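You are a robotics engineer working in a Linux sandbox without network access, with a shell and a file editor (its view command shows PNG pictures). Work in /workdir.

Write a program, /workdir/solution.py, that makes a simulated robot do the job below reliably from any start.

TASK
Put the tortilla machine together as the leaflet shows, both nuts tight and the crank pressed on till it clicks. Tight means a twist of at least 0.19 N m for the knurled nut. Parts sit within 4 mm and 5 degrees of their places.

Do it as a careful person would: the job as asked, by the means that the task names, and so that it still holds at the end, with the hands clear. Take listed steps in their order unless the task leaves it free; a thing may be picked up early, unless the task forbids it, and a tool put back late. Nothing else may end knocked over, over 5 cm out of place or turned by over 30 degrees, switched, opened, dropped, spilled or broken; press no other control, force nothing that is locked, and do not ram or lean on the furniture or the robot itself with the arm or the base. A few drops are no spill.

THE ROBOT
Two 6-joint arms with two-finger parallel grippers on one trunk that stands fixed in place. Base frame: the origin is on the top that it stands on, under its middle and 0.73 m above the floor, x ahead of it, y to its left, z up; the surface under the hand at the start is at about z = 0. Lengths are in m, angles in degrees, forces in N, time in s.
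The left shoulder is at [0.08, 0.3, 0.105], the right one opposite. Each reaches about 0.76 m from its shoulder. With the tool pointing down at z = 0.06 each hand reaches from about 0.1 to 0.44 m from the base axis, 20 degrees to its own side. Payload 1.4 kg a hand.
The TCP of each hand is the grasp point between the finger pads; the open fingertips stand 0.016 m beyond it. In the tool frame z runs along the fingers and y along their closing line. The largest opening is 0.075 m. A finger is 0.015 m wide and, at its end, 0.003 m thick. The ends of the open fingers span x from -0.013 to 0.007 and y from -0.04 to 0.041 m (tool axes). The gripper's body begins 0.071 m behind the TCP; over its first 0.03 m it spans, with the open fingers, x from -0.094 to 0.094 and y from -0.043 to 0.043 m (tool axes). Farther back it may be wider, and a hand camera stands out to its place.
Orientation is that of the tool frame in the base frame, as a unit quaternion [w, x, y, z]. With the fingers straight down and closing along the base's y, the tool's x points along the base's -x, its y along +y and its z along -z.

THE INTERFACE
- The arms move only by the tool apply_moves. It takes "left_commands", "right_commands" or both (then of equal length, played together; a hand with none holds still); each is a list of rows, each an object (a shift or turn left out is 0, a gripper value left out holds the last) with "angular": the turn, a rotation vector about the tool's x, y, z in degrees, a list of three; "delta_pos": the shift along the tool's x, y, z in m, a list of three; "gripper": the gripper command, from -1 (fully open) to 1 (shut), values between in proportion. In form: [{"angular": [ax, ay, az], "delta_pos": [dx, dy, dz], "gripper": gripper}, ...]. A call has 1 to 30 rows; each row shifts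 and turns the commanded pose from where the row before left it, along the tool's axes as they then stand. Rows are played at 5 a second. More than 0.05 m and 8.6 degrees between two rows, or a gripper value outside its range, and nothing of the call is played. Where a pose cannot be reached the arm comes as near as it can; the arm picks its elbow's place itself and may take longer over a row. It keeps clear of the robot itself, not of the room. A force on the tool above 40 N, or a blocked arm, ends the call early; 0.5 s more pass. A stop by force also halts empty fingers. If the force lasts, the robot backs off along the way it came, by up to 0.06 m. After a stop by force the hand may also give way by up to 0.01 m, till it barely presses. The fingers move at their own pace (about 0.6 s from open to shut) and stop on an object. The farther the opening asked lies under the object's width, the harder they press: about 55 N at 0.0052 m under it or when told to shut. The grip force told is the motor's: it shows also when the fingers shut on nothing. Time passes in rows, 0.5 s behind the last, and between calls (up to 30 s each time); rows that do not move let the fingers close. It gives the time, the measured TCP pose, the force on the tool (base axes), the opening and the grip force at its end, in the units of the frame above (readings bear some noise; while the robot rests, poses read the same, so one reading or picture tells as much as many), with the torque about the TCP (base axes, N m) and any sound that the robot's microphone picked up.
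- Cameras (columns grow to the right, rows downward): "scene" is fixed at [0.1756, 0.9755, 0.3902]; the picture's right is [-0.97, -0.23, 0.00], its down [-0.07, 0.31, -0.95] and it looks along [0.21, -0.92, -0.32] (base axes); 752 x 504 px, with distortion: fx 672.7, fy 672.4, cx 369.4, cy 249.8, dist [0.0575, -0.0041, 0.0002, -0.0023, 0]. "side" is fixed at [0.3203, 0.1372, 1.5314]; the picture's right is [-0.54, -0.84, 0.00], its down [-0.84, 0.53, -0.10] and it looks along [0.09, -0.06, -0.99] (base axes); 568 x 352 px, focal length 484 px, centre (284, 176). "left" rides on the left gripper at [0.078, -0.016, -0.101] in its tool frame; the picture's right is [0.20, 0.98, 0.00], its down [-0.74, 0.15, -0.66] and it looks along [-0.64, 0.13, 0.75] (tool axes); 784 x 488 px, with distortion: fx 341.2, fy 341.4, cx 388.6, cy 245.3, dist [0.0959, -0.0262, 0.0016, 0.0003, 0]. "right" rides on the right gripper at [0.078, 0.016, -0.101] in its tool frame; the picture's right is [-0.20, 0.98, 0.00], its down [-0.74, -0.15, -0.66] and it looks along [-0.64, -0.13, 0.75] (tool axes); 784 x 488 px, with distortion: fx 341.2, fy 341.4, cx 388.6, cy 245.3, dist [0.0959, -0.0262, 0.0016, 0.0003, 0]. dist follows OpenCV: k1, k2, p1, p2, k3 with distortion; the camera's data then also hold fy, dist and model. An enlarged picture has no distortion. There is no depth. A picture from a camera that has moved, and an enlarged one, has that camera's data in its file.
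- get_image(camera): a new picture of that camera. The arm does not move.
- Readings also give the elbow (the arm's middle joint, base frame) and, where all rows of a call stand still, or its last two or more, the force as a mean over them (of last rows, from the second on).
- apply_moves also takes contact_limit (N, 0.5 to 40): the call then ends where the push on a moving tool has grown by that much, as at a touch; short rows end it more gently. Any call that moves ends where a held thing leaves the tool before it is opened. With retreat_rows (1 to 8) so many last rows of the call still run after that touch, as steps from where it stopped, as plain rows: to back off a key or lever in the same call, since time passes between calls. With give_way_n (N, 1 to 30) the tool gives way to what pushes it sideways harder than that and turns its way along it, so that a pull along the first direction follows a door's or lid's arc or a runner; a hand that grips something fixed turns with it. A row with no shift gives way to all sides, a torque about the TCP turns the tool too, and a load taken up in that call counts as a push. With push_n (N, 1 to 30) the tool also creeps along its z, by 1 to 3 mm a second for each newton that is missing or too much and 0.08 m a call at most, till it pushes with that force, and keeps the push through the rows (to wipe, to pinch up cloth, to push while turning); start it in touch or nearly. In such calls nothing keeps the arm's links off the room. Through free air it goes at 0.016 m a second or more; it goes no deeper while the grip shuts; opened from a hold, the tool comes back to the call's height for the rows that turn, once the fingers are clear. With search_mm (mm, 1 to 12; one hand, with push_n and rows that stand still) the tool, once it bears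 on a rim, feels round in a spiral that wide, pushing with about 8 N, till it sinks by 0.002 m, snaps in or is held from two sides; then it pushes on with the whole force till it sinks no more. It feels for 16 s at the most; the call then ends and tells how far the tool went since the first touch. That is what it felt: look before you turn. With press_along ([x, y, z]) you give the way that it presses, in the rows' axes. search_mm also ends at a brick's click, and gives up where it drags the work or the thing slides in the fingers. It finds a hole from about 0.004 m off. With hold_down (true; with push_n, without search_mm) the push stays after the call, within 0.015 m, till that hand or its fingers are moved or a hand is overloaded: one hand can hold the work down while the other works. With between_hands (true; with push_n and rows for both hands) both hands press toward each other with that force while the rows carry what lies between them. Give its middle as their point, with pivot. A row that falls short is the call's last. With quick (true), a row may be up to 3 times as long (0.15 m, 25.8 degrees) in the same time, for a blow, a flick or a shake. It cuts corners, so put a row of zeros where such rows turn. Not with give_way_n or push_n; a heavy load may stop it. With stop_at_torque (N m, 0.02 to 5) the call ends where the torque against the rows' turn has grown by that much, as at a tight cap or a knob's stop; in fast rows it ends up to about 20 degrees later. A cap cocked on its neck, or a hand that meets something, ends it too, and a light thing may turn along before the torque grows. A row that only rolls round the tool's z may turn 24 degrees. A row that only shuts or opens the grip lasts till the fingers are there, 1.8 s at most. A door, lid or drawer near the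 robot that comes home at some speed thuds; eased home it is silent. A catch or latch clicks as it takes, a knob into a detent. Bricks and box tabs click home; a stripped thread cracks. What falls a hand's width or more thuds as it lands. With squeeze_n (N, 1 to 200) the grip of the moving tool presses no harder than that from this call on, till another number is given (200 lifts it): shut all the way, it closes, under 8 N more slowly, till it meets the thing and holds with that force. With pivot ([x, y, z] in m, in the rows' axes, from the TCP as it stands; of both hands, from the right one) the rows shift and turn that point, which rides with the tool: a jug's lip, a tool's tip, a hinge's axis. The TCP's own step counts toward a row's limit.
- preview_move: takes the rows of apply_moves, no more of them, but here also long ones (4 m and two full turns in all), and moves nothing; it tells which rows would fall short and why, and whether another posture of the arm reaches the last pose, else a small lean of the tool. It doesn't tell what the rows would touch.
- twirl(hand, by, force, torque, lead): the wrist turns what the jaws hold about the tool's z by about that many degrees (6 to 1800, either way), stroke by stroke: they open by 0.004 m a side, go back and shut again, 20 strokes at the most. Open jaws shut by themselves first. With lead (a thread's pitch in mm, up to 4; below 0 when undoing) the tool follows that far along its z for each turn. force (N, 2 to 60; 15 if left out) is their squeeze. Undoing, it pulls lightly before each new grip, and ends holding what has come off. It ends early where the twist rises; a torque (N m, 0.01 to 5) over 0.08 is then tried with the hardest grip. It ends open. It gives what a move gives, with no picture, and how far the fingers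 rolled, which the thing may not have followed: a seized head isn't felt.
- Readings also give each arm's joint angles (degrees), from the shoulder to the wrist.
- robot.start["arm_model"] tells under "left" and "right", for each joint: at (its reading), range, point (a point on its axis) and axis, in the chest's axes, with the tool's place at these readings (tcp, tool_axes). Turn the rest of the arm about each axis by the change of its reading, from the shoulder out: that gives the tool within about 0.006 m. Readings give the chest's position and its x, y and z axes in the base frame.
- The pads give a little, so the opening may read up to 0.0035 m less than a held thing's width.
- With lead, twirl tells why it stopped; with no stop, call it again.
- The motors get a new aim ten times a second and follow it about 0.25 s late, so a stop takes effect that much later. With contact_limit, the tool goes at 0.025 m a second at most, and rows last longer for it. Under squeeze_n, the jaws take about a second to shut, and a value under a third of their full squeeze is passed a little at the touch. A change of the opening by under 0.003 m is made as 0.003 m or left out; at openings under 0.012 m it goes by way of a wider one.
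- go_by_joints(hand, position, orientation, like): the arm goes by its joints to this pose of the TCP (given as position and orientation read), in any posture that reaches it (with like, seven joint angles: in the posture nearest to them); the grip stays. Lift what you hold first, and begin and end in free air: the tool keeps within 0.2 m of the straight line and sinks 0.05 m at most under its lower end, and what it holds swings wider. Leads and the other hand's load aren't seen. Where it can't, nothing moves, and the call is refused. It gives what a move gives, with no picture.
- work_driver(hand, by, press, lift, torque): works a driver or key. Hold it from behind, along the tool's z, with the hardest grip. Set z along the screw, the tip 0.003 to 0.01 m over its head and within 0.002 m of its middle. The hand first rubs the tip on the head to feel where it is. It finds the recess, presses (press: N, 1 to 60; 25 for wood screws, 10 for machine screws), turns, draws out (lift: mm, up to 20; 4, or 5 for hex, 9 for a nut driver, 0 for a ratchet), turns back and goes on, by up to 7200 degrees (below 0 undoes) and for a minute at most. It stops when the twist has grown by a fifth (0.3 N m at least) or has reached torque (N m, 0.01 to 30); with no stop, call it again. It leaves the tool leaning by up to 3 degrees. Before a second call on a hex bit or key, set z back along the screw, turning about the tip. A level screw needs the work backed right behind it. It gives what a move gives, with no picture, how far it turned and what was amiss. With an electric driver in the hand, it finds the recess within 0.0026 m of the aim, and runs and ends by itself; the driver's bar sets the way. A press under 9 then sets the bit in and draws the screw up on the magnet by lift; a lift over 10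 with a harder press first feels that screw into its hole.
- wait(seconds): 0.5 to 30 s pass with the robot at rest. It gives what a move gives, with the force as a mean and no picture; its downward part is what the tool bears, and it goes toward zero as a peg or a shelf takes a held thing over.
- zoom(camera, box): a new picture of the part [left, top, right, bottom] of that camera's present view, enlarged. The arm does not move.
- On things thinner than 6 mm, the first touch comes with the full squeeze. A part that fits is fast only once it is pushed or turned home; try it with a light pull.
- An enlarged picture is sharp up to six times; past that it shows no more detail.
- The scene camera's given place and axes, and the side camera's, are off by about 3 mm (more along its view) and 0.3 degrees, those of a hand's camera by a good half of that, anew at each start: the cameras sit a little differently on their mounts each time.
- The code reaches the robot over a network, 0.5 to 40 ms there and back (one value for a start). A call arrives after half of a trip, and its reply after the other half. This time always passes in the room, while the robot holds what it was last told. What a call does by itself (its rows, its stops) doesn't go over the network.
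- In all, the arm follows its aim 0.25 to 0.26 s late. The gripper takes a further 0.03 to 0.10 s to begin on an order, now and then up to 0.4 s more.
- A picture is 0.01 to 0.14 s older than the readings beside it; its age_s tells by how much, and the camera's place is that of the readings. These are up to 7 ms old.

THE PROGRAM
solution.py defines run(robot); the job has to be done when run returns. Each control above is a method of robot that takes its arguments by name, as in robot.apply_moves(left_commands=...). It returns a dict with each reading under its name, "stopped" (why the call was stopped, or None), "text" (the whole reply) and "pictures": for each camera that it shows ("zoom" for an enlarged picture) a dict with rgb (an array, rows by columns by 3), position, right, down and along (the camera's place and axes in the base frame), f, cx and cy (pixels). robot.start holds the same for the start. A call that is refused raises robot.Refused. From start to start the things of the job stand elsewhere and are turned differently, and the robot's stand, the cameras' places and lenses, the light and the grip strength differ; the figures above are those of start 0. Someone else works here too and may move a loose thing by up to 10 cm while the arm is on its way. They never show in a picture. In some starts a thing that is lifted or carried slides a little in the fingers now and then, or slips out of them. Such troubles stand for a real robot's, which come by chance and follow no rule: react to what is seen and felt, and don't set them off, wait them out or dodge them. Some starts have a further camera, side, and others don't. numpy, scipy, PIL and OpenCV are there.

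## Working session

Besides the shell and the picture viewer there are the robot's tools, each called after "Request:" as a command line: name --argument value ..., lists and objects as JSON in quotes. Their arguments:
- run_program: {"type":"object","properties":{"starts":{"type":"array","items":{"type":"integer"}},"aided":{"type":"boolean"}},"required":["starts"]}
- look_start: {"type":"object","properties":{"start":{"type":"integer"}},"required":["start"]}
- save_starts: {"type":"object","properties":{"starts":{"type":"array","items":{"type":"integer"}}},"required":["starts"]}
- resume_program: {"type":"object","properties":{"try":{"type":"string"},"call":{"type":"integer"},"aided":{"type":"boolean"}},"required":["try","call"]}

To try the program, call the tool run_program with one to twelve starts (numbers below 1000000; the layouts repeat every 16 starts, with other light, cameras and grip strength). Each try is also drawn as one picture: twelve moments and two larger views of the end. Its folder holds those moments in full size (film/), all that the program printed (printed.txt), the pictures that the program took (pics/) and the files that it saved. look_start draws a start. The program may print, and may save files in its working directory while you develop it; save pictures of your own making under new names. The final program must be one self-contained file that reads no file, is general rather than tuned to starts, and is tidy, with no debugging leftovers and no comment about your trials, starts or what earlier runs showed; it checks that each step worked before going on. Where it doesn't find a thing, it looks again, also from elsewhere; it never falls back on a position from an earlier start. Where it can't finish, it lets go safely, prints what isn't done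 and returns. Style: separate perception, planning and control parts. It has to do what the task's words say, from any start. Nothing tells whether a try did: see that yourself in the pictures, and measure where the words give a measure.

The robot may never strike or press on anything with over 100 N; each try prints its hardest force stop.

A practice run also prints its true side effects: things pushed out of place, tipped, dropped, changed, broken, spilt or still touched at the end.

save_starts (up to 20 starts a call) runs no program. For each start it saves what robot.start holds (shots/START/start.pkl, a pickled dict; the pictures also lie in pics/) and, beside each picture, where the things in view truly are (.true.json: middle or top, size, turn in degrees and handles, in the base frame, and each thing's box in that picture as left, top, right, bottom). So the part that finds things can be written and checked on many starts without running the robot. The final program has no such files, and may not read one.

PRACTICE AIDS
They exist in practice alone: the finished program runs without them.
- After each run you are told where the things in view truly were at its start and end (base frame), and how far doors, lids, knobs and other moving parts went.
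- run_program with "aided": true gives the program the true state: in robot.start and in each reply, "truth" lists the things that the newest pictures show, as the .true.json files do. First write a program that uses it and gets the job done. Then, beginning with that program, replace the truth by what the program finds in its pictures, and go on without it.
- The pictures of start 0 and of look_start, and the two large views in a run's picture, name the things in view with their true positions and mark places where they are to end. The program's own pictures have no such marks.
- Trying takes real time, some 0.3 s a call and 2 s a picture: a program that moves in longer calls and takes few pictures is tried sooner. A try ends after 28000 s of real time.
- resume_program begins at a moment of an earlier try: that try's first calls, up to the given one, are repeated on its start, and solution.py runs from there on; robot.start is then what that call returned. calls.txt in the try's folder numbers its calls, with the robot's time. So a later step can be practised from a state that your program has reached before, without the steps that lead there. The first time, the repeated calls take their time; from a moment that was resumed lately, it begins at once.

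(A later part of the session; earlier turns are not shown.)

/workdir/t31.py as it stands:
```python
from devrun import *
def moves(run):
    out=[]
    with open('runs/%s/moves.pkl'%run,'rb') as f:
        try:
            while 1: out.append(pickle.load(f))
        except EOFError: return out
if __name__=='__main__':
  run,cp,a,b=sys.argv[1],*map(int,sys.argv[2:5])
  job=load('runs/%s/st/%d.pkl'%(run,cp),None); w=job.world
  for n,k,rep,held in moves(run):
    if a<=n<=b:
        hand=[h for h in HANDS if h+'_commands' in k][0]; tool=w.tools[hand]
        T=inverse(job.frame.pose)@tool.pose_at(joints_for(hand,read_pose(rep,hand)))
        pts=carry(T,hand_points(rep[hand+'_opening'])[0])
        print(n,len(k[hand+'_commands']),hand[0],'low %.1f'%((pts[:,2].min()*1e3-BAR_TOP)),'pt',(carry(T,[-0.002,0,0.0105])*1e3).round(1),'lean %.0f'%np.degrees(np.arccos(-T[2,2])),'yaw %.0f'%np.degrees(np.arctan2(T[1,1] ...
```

```bash
cd /workdir && ls && cmp solution.py sol_built_049.py && echo same
```

```text
__pycache__
arms.pkl
build.py
chaos.py
crop.py
devrun.py
devtools.py
dl.py
dv.py
e1.py
e2.py
e3.py
e4.py
e5.py
e6.py
e7.py
endviews.py
ev.sh
kin0.py
lg.sh
lib0.py
light.pkl
m_frame.py
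m_grip.py
m_p1.py
m_p2.py
m_p3.py
m_roll.py
meas.py
mont.py
o1.txt
o2.txt
o85.txt
ovs.py
p1.py
p10.py
p11.py
p12.py
p13.py
p14.py
p15.py
p16.py
p17.py
p18.py
p19.py
p2.py
p20.py
p21.py
p22.py
p23.py
p24.py
p25.py
p26.py
p27.py
p28.py
p29.py
p3.py
p4.py
p5.py
p6.py
p7.py
p8.py
p9.py
pics
probe.py
replay.py
runs
sh.sh
sheet.py
shots
sol_020.py
sol_023.py
sol_built_027.py
sol_built_030.py
sol_built_033.py
sol_built_034.py
sol_built_040.py
sol_built_049.py
sol_full.py
sol_mix.py
solution.py
src
src_025
src_030
src_033
src_034
src_038
src_040
src_047
src_049
start0
sub.py
t1.py
t10.py
t11.py
t12.py
t13.py
t14.py
t15.py
t16.py
t17.py
t18.py
t19.py
t2.py
t20.py
t21.py
t22.py
t23.py
t24.py
t25.py
t26.py
t27.py
t28.py
t29.py
t3.py
t30.py
t31.py
t32.py
t33.py
t34.py
t35.py
t36.py
t37.py
t38.py
t39.py
t4.py
t40.py
t41.py
t42.py
t43.py
t44.py
t45.py
t46.py
t47.py
t48.py
t49.py
t5.py
t50.py
t51.py
t52.py
t53.py
t54.py
t55.py
t56.py
t57.py
t58.py
t59.py
t6.py
t60.py
t61.py
t62.py
t63.py
t64.py
t65.py
t66.py
t67.py
t7.py
t70.py
t71.py
t72.py
t73.py
t74.py
t8.py
t80.py
t81.py
t82.py
t83.py
t84.py
t85.py
t86.py
t87.py
t88.py
t89.py
t9.py
t90.py
t91.py
tab.py
tidy.py
truth.py
v
x_press.py
same
```

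```bash
cd /workdir && grep -n "def press" -A75 src/i_job.py && cat x_press.py | tail -80
```

```text
275:    def press(self, thing, seat, grasp):
276-        """Presses the thing held into its seat, ever harder, until it clicks."""
277-        hands, hand, clicks = self.hands, grasp.hand, self.hands.clicks
278-        way = self.frame.pose[:3, :3] @ seat.way_out
279-        q = self.world.tools[hand].joints_at(self.goal(thing, seat, grasp, -2 * MM))
280-
281:        def press_with(force):
282-            hands.bear(hand, thing.place[:3, 3], force * way - thing.kind.weight * EZ)
283-            hands.play(hand, [q] * 2, pressing=True, lead=False)
284-
285-        with contextlib.suppress(Trouble):
286-            for hardest in range(2, 30, 2):
287-                press_with(hardest)
288-                if hands.clicks > clicks:
289-                    break
290-            for force in range(hardest - 6, 0, -6):
291-                press_with(force)
292-        hands.bear(hand, carry(thing.place, thing.kind.shape.centre), -thing.kind.weight * EZ)
293-        hands.relax(hand)
294-        if hands.clicks == clicks:
295-            raise Trouble(f"the {seat.name} does not click")
296-
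297-    def nudge(self, thing, seat, grasp):
298-        """Slides the thing held sideways in its seat until it abuts."""
299-        beyond = pose(self.frame.pose[:3, :3] @ seat.nudge) @ self.goal(thing, seat, grasp, grasp.release)
300-        self.hands.glide(grasp.hand, beyond, 1.5 * MM, pressing=True)
301-        self.hands.relax(grasp.hand)
302-
303-    def let_go(self, hand, thing, grip):
304-        """Opens the fingers as far as there is room, and draws the hand back."""
305-        tool, space = self.world.tools[hand], Space(self.world, hand, without=[thing])
306-        openings = [grip.width + spare * MM for spare in (11, 8, 6)]
307-        opening = next((wide for wide in openings if space.room(tool.q, wide) > 1.5 * MM), grip.width + 4 * MM)
308-        self.hands.bear(hand)
309-        self.hands.play(hand, [self.hands.wish[hand]] * 4, opening, pressing=True)
310-        self.world.loosen(tool, Tool.REST)
311-        self.withdraw(hand)
312-
313-    def withdraw(self, hand):
314-        tool = self.world.tools[hand]
315-        back = np.array([tool.pose @ shift(z=-step * MM) for step in (6, 12, 18, 25, 32)])
316-        self.hands.play(hand, tool.joints_at(leaned(tool, back, tool.pose[:3, 3], 12)))
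317-
318-    def bring(self, thing, seat):
319-        """Takes a thing and leaves it in a seat; tells whether there was a way to do so."""
320-        grasp = self.approach(thing, seat)
321-        if grasp is not None:
322-            self.take(thing, grasp)
323-            self.leave(thing, seat, grasp)
324-        return grasp is not None
325-
326-    def hand_over(self, thing, seat):
327-        """Lifts a thing that lies awkwardly for the other hand to take and bring; tells whether there was a way."""
328-        grasp = self.approach(thing, seat, lifting_grips_of(thing.kind), choose_relay)
329-        if grasp is None:
330-            return False
331-        self.take(thing, grasp)
332-        self.move(grasp.hand, self.world.tools[grasp.hand].joints_at(grasp.meeting @ inverse(thing.place)))
333-        self.check_hold(thing, grasp)
334-        return self.bring(thing, seat)
335-
336-    def leave(self, thing, seat, grasp):
337-        """Leaves the thing held in a seat, where it drops the last bit or, on a shaft, swings down."""
338-        self.go(grasp.hand, self.world.tools[grasp.hand].joints_at(self.goal(thing, seat, grasp, seat.stops[0])))
339-        self.check_hold(thing, grasp)
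340-        self.hands.settle(grasp.hand, self.goal(thing, seat, grasp, seat.stops[0]), 1.5 * MM, 1)
341-        try:
342-            self.insert(thing, seat, grasp)
343-            if seat.snaps:
344-                self.press(thing, seat, grasp)
345-            if seat.nudge.any():
346-                self.nudge(thing, seat, grasp)
347-        except Trouble:
348-            self.hands.glide(grasp.hand, self.goal(thing, seat, grasp, seat.stops[0]), 4 * MM)
349-            raise
350-        self.world.attach(thing, self.frame)
351-        self.world.loosen(thing, spread(1, 1, 1, 1.5, 1.5, 1.5))
352-        self.let_go(grasp.hand, thing, grasp.grip)
353-        if seat.snaps:
354-            thing.place = pose(thing.place[:3, 3]) @ turn(y=90)
355-            self.look(grasp.hand, thing, spread(1, 2, 1, 1, 15, 1))
356-        else:
import sys; sys.path.insert(0,'/workdir')
from devrun import *
import types
@guarded
def run(robot):
    st=dict(pickle.load(open('/workdir/shots/12/start.pkl','rb'))); w=World(st); r=Proxy(robot); CUR['r']=r
    CUR['job']=types.SimpleNamespace(world=w)
    r.start=robot.wait(seconds=0.5); w.follow_reply(r.start); H=Hands(r,w); h='right'; tool=w.tools[h]
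    point=np.array([19.5,22.8,10])*MM; q0=tool.q.copy(); T0=forward(h,q0); way=-T0[:3,1]*np.sign(T0[1,1])
    q=joints_for(h,pose(-2*MM*way)@T0); log('q',q0,'way',way)
    def tell(tag): log(tag,'F',H.reply[h+'_contact_force'],'T',H.reply[h+'_wrist_torque'],'moved',mm(inverse(T0)@forward(h,tool.q)),'lag',mm(inverse(forward(h,tool.q))@H.aim[h]),'dq',joints_for(h,H.aim[h])-tool.q,H.reply.get('heard'))
    def relax():
        H.bear(h); H.aim[h]=forward(h,tool.q) if H.reply.get('stopped') else H.aim[h]; H.play(h,[q0]*2,lead=False); tell('relaxed')
    def level(f): H.bear(h,point,f*way); return H.rows(h,[q],lead=False)
    def A():
        for f in range(2,26,2): H.send(h,level(f)+[{}]); tell('A%d'%f)
    def B():
        H.send(h,[row for f in range(2,24,2) for row in level(f)]+[{}]); tell('B')
    def C(top):
        def go():
            along=(-way@T0[:3,:3]).tolist()
            H.send(h,[row for f in np.linspace(0,top,9)[1:] for row in level(f)]+[{}]*4,push_n=top,press_along=along); tell('C%d'%top); log(H.reply['text'][:600])
            H.aim[h]=forward(h,tool.q)
        return go
    for m in (A,A,B,B,C(14),C(20)):
        try: m()
        except Trouble as t: log('TROUBLE',t); tell('after')
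        relax()
```

```bash
cd /workdir && cat src/h_control.py
```

```text
# =============================================================================
# Control: moving the hands and taking pictures
# =============================================================================

class Trouble(Exception):
    """A step went wrong; it may be tried again."""


class Hands:
    """Sends rows to the robot and keeps the world up to date with its readings."""

    FRICTION = np.array([0.25, 0.28, 0.18, 0.22, 0.28, 0.28])
    DITHER, FULL_OPENING = 0.5, 0.075

    def __init__(self, robot, world):
        self.robot, self.world, self.reply, self.clicks = robot, world, robot.start, 0
        self.aim = {hand: read_pose(robot.start, hand) for hand in HANDS}
        self.wish = {hand: world.tools[hand].q for hand in HANDS}
        self.lead = {hand: np.zeros(6) for hand in HANDS}
        self.burden = {hand: (np.zeros(3), np.zeros(3)) for hand in HANDS}

    def call(self, control, **arguments):
        try:
            self.reply = getattr(self.robot, control)(**arguments)
        except self.robot.Refused as refusal:
            raise Trouble(f"the robot refused a move ({refusal})") from refusal
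        self.world.follow_reply(self.reply)
        self.clicks += any(sound in str(self.reply.get("heard")) for sound in ("snap", "click"))
        return self.reply

    def bear(self, hand, point=np.zeros(3), force=np.zeros(3)):
        """From the next rows on, the soft joints brace themselves against a force on a point of the tool."""
        self.burden[hand] = point, force

    def command(self, hand):
        """The pose to be commanded so that the arm comes to the joint angles wished."""
        q = self.wish[hand]
        return forward(hand, q + self.lead[hand] - yielding(hand, q, *self.burden[hand]))

    def resume_from_reading(self, hand, share):
        """Shifts the belief about the commanded pose toward where the arm has come to rest."""
        self.wish[hand] = self.world.tools[hand].q
        self.aim[hand] = blend(self.aim[hand], self.command(hand), share)

    def rows(self, hand, joints, lead=True, quick=False):
        """Rows through those joint angles, each joint led by as much as its friction holds it back."""
        if slack(np.array(joints)).min() < -2:
            raise Trouble("a pose is out of reach")
        rows = []
        for q in joints:
            self.lead[hand] = lead * np.clip(self.lead[hand] + 2 * (q - self.wish[hand]), -self.FRICTION, self.FRICTION)
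            self.wish[hand] = q
            start, goal = self.aim[hand], self.command(hand)
            length, angle = gap(start, goal)
            for share in np.linspace(0, 1, 2 + int(max(length / 0.045, angle / (24 if quick else 8))))[1:]:
                step = to_twist(inverse(self.aim[hand]) @ blend(start, goal, share))
                self.aim[hand] = self.aim[hand] @ from_twist(step)
                rows.append({"delta_pos": step[:3].tolist(), "angular": np.degrees(step[3:]).tolist()})
        return rows

    def finger_row(self, opening):
        return {"gripper": float(np.clip(1 - 2 * opening / self.FULL_OPENING, -1, 1))}

    def send(self, hand, rows, **options):
        """Plays rows; tells whether the torque stop that was asked for ended them."""
        for first in range(0, len(rows), 30):
            stopped = self.call("apply_moves", **{hand + "_commands": rows[first:first + 30]}, **options)["stopped"]
            if stopped:
                self.lead[hand], self.wish[hand] = np.zeros(6), self.world.tools[hand].q
                self.aim[hand] = forward(hand, self.wish[hand])
                if "stop_at_torque" in options and "torque" in str(stopped):
                    return True
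                raise Trouble(f"the {hand} hand was stopped ({stopped})")
        return False

    def play(self, hand, joints, opening=None, pressing=False, lead=True):
        """Moves through joint angles; unless it presses on something, an error that is left is made up for later."""
        rows = self.rows(hand, joints, lead)
        if opening is not None:
            rows[0].update(self.finger_row(opening))
        self.send(hand, rows)
        if not pressing:
            astray = gap(forward(hand, self.wish[hand]), forward(hand, self.world.tools[hand].q))[0]
            self.resume_from_reading(hand, 0.4 if astray < 2 * MM else 0.9)

    def travel(self, hand, path, opening=None, pace=34 * MM):
        """Follows a path of joint angles, starting and ending gently."""
        joints = []
        for a, b in zip([self.wish[hand], *path], path):
            count = int(stride(a, b) / pace) + 3
            shares = np.cumsum(np.minimum(np.minimum(np.arange(count) + 1, count - np.arange(count)), 3))
            joints += [a + share / shares[-1] * (b - a) for share in shares]
        self.play(hand, joints, opening)

    def glide(self, hand, goal, pace=8 * MM, **options):
        """Moves the tool along a straight line to a true pose."""
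        tool = self.world.tools[hand]
        start = tool.pose_at(self.wish[hand])
        length, angle = gap(start, goal)
        shares = np.linspace(0, 1, 2 + int(max(length, angle * 2 * MM) / pace))[1:]
        self.play(hand, tool.joints_at(np.array([blend(start, goal, share) for share in shares])), **options)

    def settle(self, hand, goal, within=0.5 * MM, tries=3):
        """Brings the tool to a true pose exactly; a fading dither frees the joints of their friction."""
        tool = self.world.tools[hand]
        if gap(tool.pose, goal)[0] > 5 * MM:
            self.glide(hand, goal)
        for _ in range(tries):
            length, angle = gap(tool.pose, goal)
            if length < within and angle < 0.4:
                break
            dither = self.DITHER * np.linspace(1, 0, 7) * (-1) ** np.arange(7)
            self.play(hand, tool.joints_at(goal) + dither[:, None] * [1, 1, -1, 1, 1, 1], lead=False)

    def relax(self, hand):
        """Takes back the part of the command that only presses."""
        self.play(hand, [self.world.tools[hand].q] * 2, lead=False)

    def set_fingers(self, hand, opening):
        """Opens or shuts the fingers and returns the opening that they come to."""
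        with contextlib.suppress(Trouble):
            self.send(hand, [self.finger_row(opening), {}])
        return self.reply[hand + "_opening"]

    def picture(self, hand):
        picture = self.robot.get_image(camera=hand)["pictures"][hand]
        self.world.follow_picture(hand, picture)
        return picture
```

```bash
cd /workdir && ls runs | tail -12; sed -n 1,80p runs/050*/printed.txt | cut -c1-260
```

```text
048_start385
049_start136
049_start137
049_start138
049_start139
049_start140
049_start141
049_start142
049_start143
049_start144
050_start140
rp
```

```bash
cd /workdir && ls runs/050_start140; cat runs/050_start140/*.txt | cut -c1-300 | tail -90; cat t90.py; cat t91.py
```

```text
calls.txt
film
film.png
log.txt
moves.pkl
pics
printed.txt
solution.py
524 892.8 s apply_moves
525 893.7 s apply_moves
526 897.1 s apply_moves
527 898.1 s apply_moves
528 901.5 s apply_moves
529 902.4 s apply_moves
530 905.4 s apply_moves
531 906.8 s apply_moves
[0 0s] q [46.96 35.57 63.34 68.09 99.74 45.38] way [ 0.01 -1.   -0.04]
[1 872s] A2 F [-1.5, -2.9, -1.6] T [-0.01, -0.01, 0.03] moved (0.7 3.2 -0.0|-0.5 0.1 0.3) lag (-2.6 11.9 -1.7|-2.3 -0.7 0.4) dq [ 0.44  0.26 -0.82 -1.57 -0.95  0.49] None
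[2 872s] A4 F [4.6, 0.9, 1.8] T [-0.21, 0.06, -0.04] moved (0.7 4.5 -0.6|-0.9 0.1 0.2) lag (-4.6 23.8 -3.4|-4.8 -1.3 1.1) dq [ 0.82  0.25 -1.05 -3.54 -2.12  1.27] None
[3 874s] A6 F [6.2, 1.4, 2.4] T [-0.28, 0.0, 0.07] moved (0.3 5.0 -0.7|-1.0 -0.0 0.4) lag (-6.0 36.4 -6.2|-7.6 -1.8 1.6) dq [ 1.23  0.24 -1.34 -5.54 -3.55  1.88] None
[4 874s] A8 F [1.3, -6.4, -0.1] T [-0.2, 0.02, 0.01] moved (0.6 5.6 -0.5|-1.0 -0.0 0.4) lag (-7.9 48.8 -10.0|-10.5 -2.3 2.1) dq [ 1.58  0.1  -1.51 -7.69 -4.97  2.53] None
[5 875s] A10 F [-0.7, -9.8, -2.4] T [-0.13, -0.04, 0.1] moved (0.5 6.2 -0.6|-1.0 -0.0 0.5) lag (-9.2 61.1 -14.2|-13.4 -2.7 2.4) dq [ 1.96 -0.09 -1.52 -9.96 -6.4   3.1 ] None
[6 876s] A12 F [-2.8, -15.2, -3.8] T [-0.16, -0.01, 0.15] moved (0.6 7.0 -0.6|-1.2 -0.1 0.6) lag (-10.5 73.2 -18.7|-16.1 -3.0 2.7) dq [  2.33   0.01  -2.06 -11.75  -7.76   3.68] None
[7 877s] A14 F [-0.5, -15.4, -1.9] T [-0.08, -0.09, 0.13] moved (0.6 8.1 -0.9|-1.2 -0.0 0.5) lag (-11.7 84.7 -23.8|-19.0 -3.4 3.2) dq [  2.69  -0.35  -1.73 -14.26  -9.09   4.43] None
[8 878s] A16 F [-6.0, -23.8, -6.0] T [-0.05, -0.13, 0.25] moved (0.4 8.9 -0.6|-1.4 -0.0 0.7) lag (-12.3 96.4 -29.7|-21.7 -3.7 3.3) dq [  3.11  -0.41  -2.04 -16.18 -10.35   5.04] None
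[9 880s] SOUND ['heard: snap']
[9 880s] STOP apply_moves stopped in row 2 (right hand): the arm was blocked; the commanded pose is now the measured one
[9 880s] KEY heard snap
[9 880s] KEY stopped in row 2 (right hand) the arm was blocked; the commanded pose is now the measured one
[9 880s] TROUBLE the right hand was stopped (stopped in row 2 (right hand): the arm was blocked; the commanded pose is now the measured one)
[9 880s] after F [0.9, -1.0, -0.9] T [-0.09, 0.02, 0.02] moved (2.3 0.5 -0.0|0.6 0.1 0.1) lag (0.0 0.0 0.0|0.0 0.0 0.0) dq [ 0. -0.  0. -0. -0.  0.] snap
[10 880s] relaxed F [-0.1, -0.7, 0.6] T [-0.13, 0.01, -0.03] moved (1.3 0.5 0.4|0.2 0.2 0.3) lag (-0.8 -0.3 -0.2|-0.1 -0.1 -0.2) dq [-0.07 -0.08  0.05 -0.14  0.01 -0.29] None
[11 881s] A2 F [-3.0, -3.8, -0.9] T [-0.07, -0.07, -0.01] moved (1.1 5.1 0.6|-0.9 0.1 0.2) lag (-3.1 10.1 -2.4|-1.9 -0.8 0.5) dq [ 0.33  0.22 -0.96 -1.16 -0.73  0.49] None
[12 882s] A4 F [-1.2, -5.4, -0.4] T [-0.07, -0.03, 0.01] moved (1.0 6.0 0.2|-0.9 0.1 0.2) lag (-4.9 22.3 -4.3|-4.8 -1.3 1.1) dq [ 0.68 -0.03 -0.77 -3.56 -2.15  1.13] None
[13 883s] A6 F [0.1, -7.2, -0.2] T [-0.15, 0.01, 0.05] moved (1.0 6.5 0.2|-1.0 0.1 0.4) lag (-6.6 34.9 -7.2|-7.6 -1.9 1.6) dq [ 1.09 -0.08 -1.05 -5.61 -3.5   1.73] None
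[14 884s] A8 F [-4.0, -13.3, -2.9] T [-0.13, -0.01, 0.11] moved (0.8 7.0 -0.0|-1.1 -0.0 0.5) lag (-8.0 47.5 -10.4|-10.4 -2.3 2.0) dq [ 1.48 -0.06 -1.38 -7.61 -4.93  2.32] None
[15 885s] A10 F [-2.3, -12.1, -2.7] T [-0.1, -0.06, 0.08] moved (0.7 7.5 -0.2|-1.2 -0.0 0.5) lag (-9.4 59.9 -14.4|-13.2 -2.7 2.4) dq [ 1.9  -0.14 -1.56 -9.72 -6.26  3.04] None
[16 886s] A12 F [-0.7, -14.1, -1.6] T [-0.12, -0.14, 0.12] moved (0.8 8.2 -0.4|-1.3 -0.0 0.5) lag (-10.8 72.0 -18.8|-16.0 -3.1 2.8) dq [  2.27  -0.2   -1.77 -11.83  -7.6    3.71] None
[17 887s] A14 F [-2.3, -15.9, -2.7] T [-0.14, -0.09, 0.1] moved (0.7 8.9 -0.2|-1.3 -0.1 0.8) lag (-11.6 84.0 -24.3|-18.9 -3.3 2.9) dq [  2.61  -0.31  -1.96 -13.92  -9.14   4.14] None
[18 888s] STOP apply_moves stopped in row 2 (right hand): the arm was blocked; the commanded pose is now the measured one
[18 888s] KEY stopped in row 2 (right hand) the arm was blocked; the commanded pose is now the measured one
[18 888s] TROUBLE the right hand was stopped (stopped in row 2 (right hand): the arm was blocked; the commanded pose is now the measured one)
[18 888s] after F [2.7, 3.2, 1.1] T [-0.07, 0.02, -0.01] moved (1.8 0.5 -0.1|0.6 0.1 0.1) lag (0.0 0.0 0.0|0.0 0.0 0.0) dq [-0.  0. -0.  0.  0. -0.] None
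[19 889s] relaxed F [1.4, 0.7, 1.8] T [-0.2, 0.08, -0.03] moved (0.9 1.7 0.3|-0.2 0.3 0.3) lag (-0.5 -1.0 -0.2|0.1 -0.2 -0.2) dq [-0.04 -0.16  0.19 -0.09  0.22 -0.21] None
[20 893s] STOP apply_moves stopped in row 12 (right hand): the arm was blocked; the commanded pose is now the measured one
[20 893s] KEY stopped in row 12 (right hand) the arm was blocked; the commanded pose is now the measured one
[20 893s] TROUBLE the right hand was stopped (stopped in row 12 (right hand): the arm was blocked; the commanded pose is now the measured one)
[20 893s] after F [1.7, 0.8, 0.8] T [-0.02, 0.05, -0.05] moved (2.4 0.3 0.1|0.6 -0.0 0.0) lag (0.0 0.0 0.0|0.0 0.0 0.0) dq [ 0. -0.  0. -0. -0.  0.] None
[21 894s] relaxed F [1.6, 0.5, 1.5] T [-0.15, 0.05, -0.03] moved (1.5 0.8 0.4|-0.1 0.3 0.4) lag (-0.9 -0.5 -0.3|0.0 -0.2 -0.2) dq [-0.03 -0.04 -0.04 -0.04  0.16 -0.27] None
[22 897s] STOP apply_moves stopped in row 12 (right hand): the arm was blocked; the commanded pose is now the measured one
[22 897s] KEY stopped in row 12 (right hand) the arm was blocked; the commanded pose is now the measured one
[22 897s] TROUBLE the right hand was stopped (stopped in row 12 (right hand): the arm was blocked; the commanded pose is now the measured one)
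[22 897s] after F [0.3, -1.5, -0.3] T [-0.03, 0.06, -0.04] moved (2.5 0.4 0.3|0.8 0.0 0.0) lag (0.0 0.0 0.0|0.0 0.0 0.0) dq [-0.  0. -0.  0. -0.  0.] None
[23 898s] relaxed F [-0.3, -1.1, -1.7] T [-0.19, -0.01, -0.01] moved (1.0 2.9 0.1|-0.3 0.2 0.4) lag (-0.1 -0.3 -0.0|0.0 -0.0 -0.0) dq [-0.02 -0.03  0.04 -0.01  0.03 -0.06] None
[24 902s] STOP apply_moves stopped in row 12 (right hand): the arm was blocked; the commanded pose is now the measured one
[24 902s] KEY stopped in row 12 (right hand) the arm was blocked; the commanded pose is now the measured one
[24 902s] TROUBLE the right hand was stopped (stopped in row 12 (right hand): the arm was blocked; the commanded pose is now the measured one)
[24 902s] after F [0.6, -1.6, -0.5] T [0.44, 0.01, 0.0] moved (1.5 1.6 0.3|3.8 2.6 -0.1) lag (0.0 0.0 0.0|0.0 0.0 0.0) dq [ 0. -0.  0. -0.  0. -0.] None
[25 902s] relaxed F [1.3, 2.3, 1.6] T [-0.2, 0.08, -0.01] moved (0.4 3.7 0.7|-0.3 0.1 0.3) lag (-0.0 -0.4 -0.1|0.0 -0.0 -0.0) dq [-0.02 -0.05  0.06 -0.    0.02 -0.05] None
[26 905s] C20 F [-2.6, -29.3, -7.2] T [0.46, -0.04, 0.48] moved (-4.7 16.0 0.5|2.1 1.1 -0.0) lag (-9.0 110.3 -51.6|-31.1 -5.3 4.3) dq [  3.22  -7.95  10.35 -29.38 -14.95   5.87] None
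[26 905s] t: 905.4
left_position: [0.2606, 0.4167, 0.208]
left_orientation: [0.109, -0.26, 0.959, 0.029]
left_contact_force: [-0.4, -0.6, 1.1]
left_mean force: [-0.09, -0.25, -0.29]
left_wrist_torque: [0.03, 0.02, -0.01]
left_opening: 0.0
left_gripper_force: 42.1
left_joint angles: [-30.2, -7.9, 0.0, 91.9, 83.0, 89.9, 0.2]
left_elbow: [0.046, 0.2919, 0.3671]
right_position: [0.3692, 0.0464, 0.0987]
right_orientation: [0.13, -0.002, 0.992, 0.005]
right_contact_force: [-2.6, -29.3, -7.2]
right_mean force: [-4.28, -30.99, -6.21]
right_wrist_torque: [0.46, -0.04, 0.48]
right_opening: 0.0048
right_gripper_fo
[27 907s] STOP apply_moves stopped in row 2 (right hand): the arm was blocked; the commanded pose is now the measured one
[27 907s] KEY stopped in row 2 (right hand) the arm was blocked; the commanded pose is now the measured one
[27 907s] Traceback (most recent call last):
  File "/workdir/devrun.py", line 113, in run
    try: f(robot)
         ~^^^^^^^
  File "solution.py", line 28, in run
    relax()
    ~~~~~^^
  File "solution.py", line 13, in relax
    H.bear(h); H.aim[h]=forward(h,tool.q) if H.reply.get('stopped') else H.aim[h]; H.play(h,[q0]*2,lead=False); tell('relaxed')
                                                                                   ~~~~~~^^^^^^^^^^^^^^^^^^^^^
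  File "/workdir/src/h_control.py", line 83, in play
    self.send(hand, rows)
    ~~~~~~~~~^^^^^^^^^^^^
  File "/workdir/devrun.py", line 40, in g
    out=f(s,*a,**k)
  File "/workdir/src/h_control.py", line 75, in send
    raise Trouble(f"the {hand} hand was stopped ({stopped})")
dl.Trouble: the right hand was stopped (stopped in row 2 (right hand): the arm was blocked; the commanded pose is now the measured one)

from t31 import *
import glob
for d in sorted(glob.glob('runs/047_start*')+glob.glob('runs/038_start*')+glob.glob('runs/035_start*')+glob.glob('runs/033_start*')):
    run=d[5:]
    if not os.path.exists(d+'/moves.pkl'): continue
    M=moves(run); ks=[i for i,m in enumerate(M) if 'snap' in str(m[2].get('heard'))]
    if not ks: continue
    k=ks[-1]; a=k
    while M[a-1][0]==M[a][0]-1: a-=1
    h='right' if 'right_commands' in M[k][1] else 'left'
    print(run,h[0],'level',2*(k-a+1),'Fy',[int(round(m[2][h+'_contact_force'][1])) for m in M[a:k+3]],[ (i-a+1,m[2]['stopped'][:70]) for i,m in list(enumerate(M))[a:k+3] if m[2].get('stopped')])
from t31 import *
import glob
out=[]
for d in sorted(glob.glob('runs/047_start*')+glob.glob('runs/038_start*')+glob.glob('runs/035_start*')+glob.glob('runs/033_start*')+glob.glob('runs/029_start*')+glob.glob('runs/02[5-8]_start*')):
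    run=d[5:]
    if not os.path.exists(d+'/moves.pkl'): continue
    M=moves(run)
    for m in M:
        if 'blocked' in str(m[2].get('stopped')): print('BLOCK',run,m[0],m[3],m[2]['stopped'][:40],[l for l in m[2]['text'].split('\n') if 'block' in l][:1] if run.endswith('812') else '')
    ks=[i for i,m in enumerate(M) if 'snap' in str(m[2].get('heard'))]
    if not ks: continue
    k=ks[-1]; a=k
    while M[a-1][0]==M[a][0]-1: a-=1
    h='right' if 'right_commands' in M[k][1] else 'left'
    aim=read_pose(M[a-1][2],h); gs=[]
    for m in M[a:k+1]:
        before=aim
        for r in m[1][h+'_commands']: aim=aim@from_twist(np.r_[r.get('delta_pos',[0,0,0]),np.radians(r.get('angular',[0,0,0]))])
        gs.append(gap(aim,read_pose(m[2],h)))
    out.append((gs[-1][0],'%s %s lay %d lvl %d gap before %.1f/%.1f at snap %.1f mm %.1f deg step %.1f %s'%(run,h[0],int(run.split('start')[1])%16,2*(k-a+1),gs[-2][0]*1e3,gs[-2][1],gs[-1][0]*1e3,gs[-1][1],gap(before,aim)[0]*1e3,'BLOCKED' if M[k][2].get('stopped') else '')))
for _,l in sorted(out)[::-1][:14]: print(l)
```

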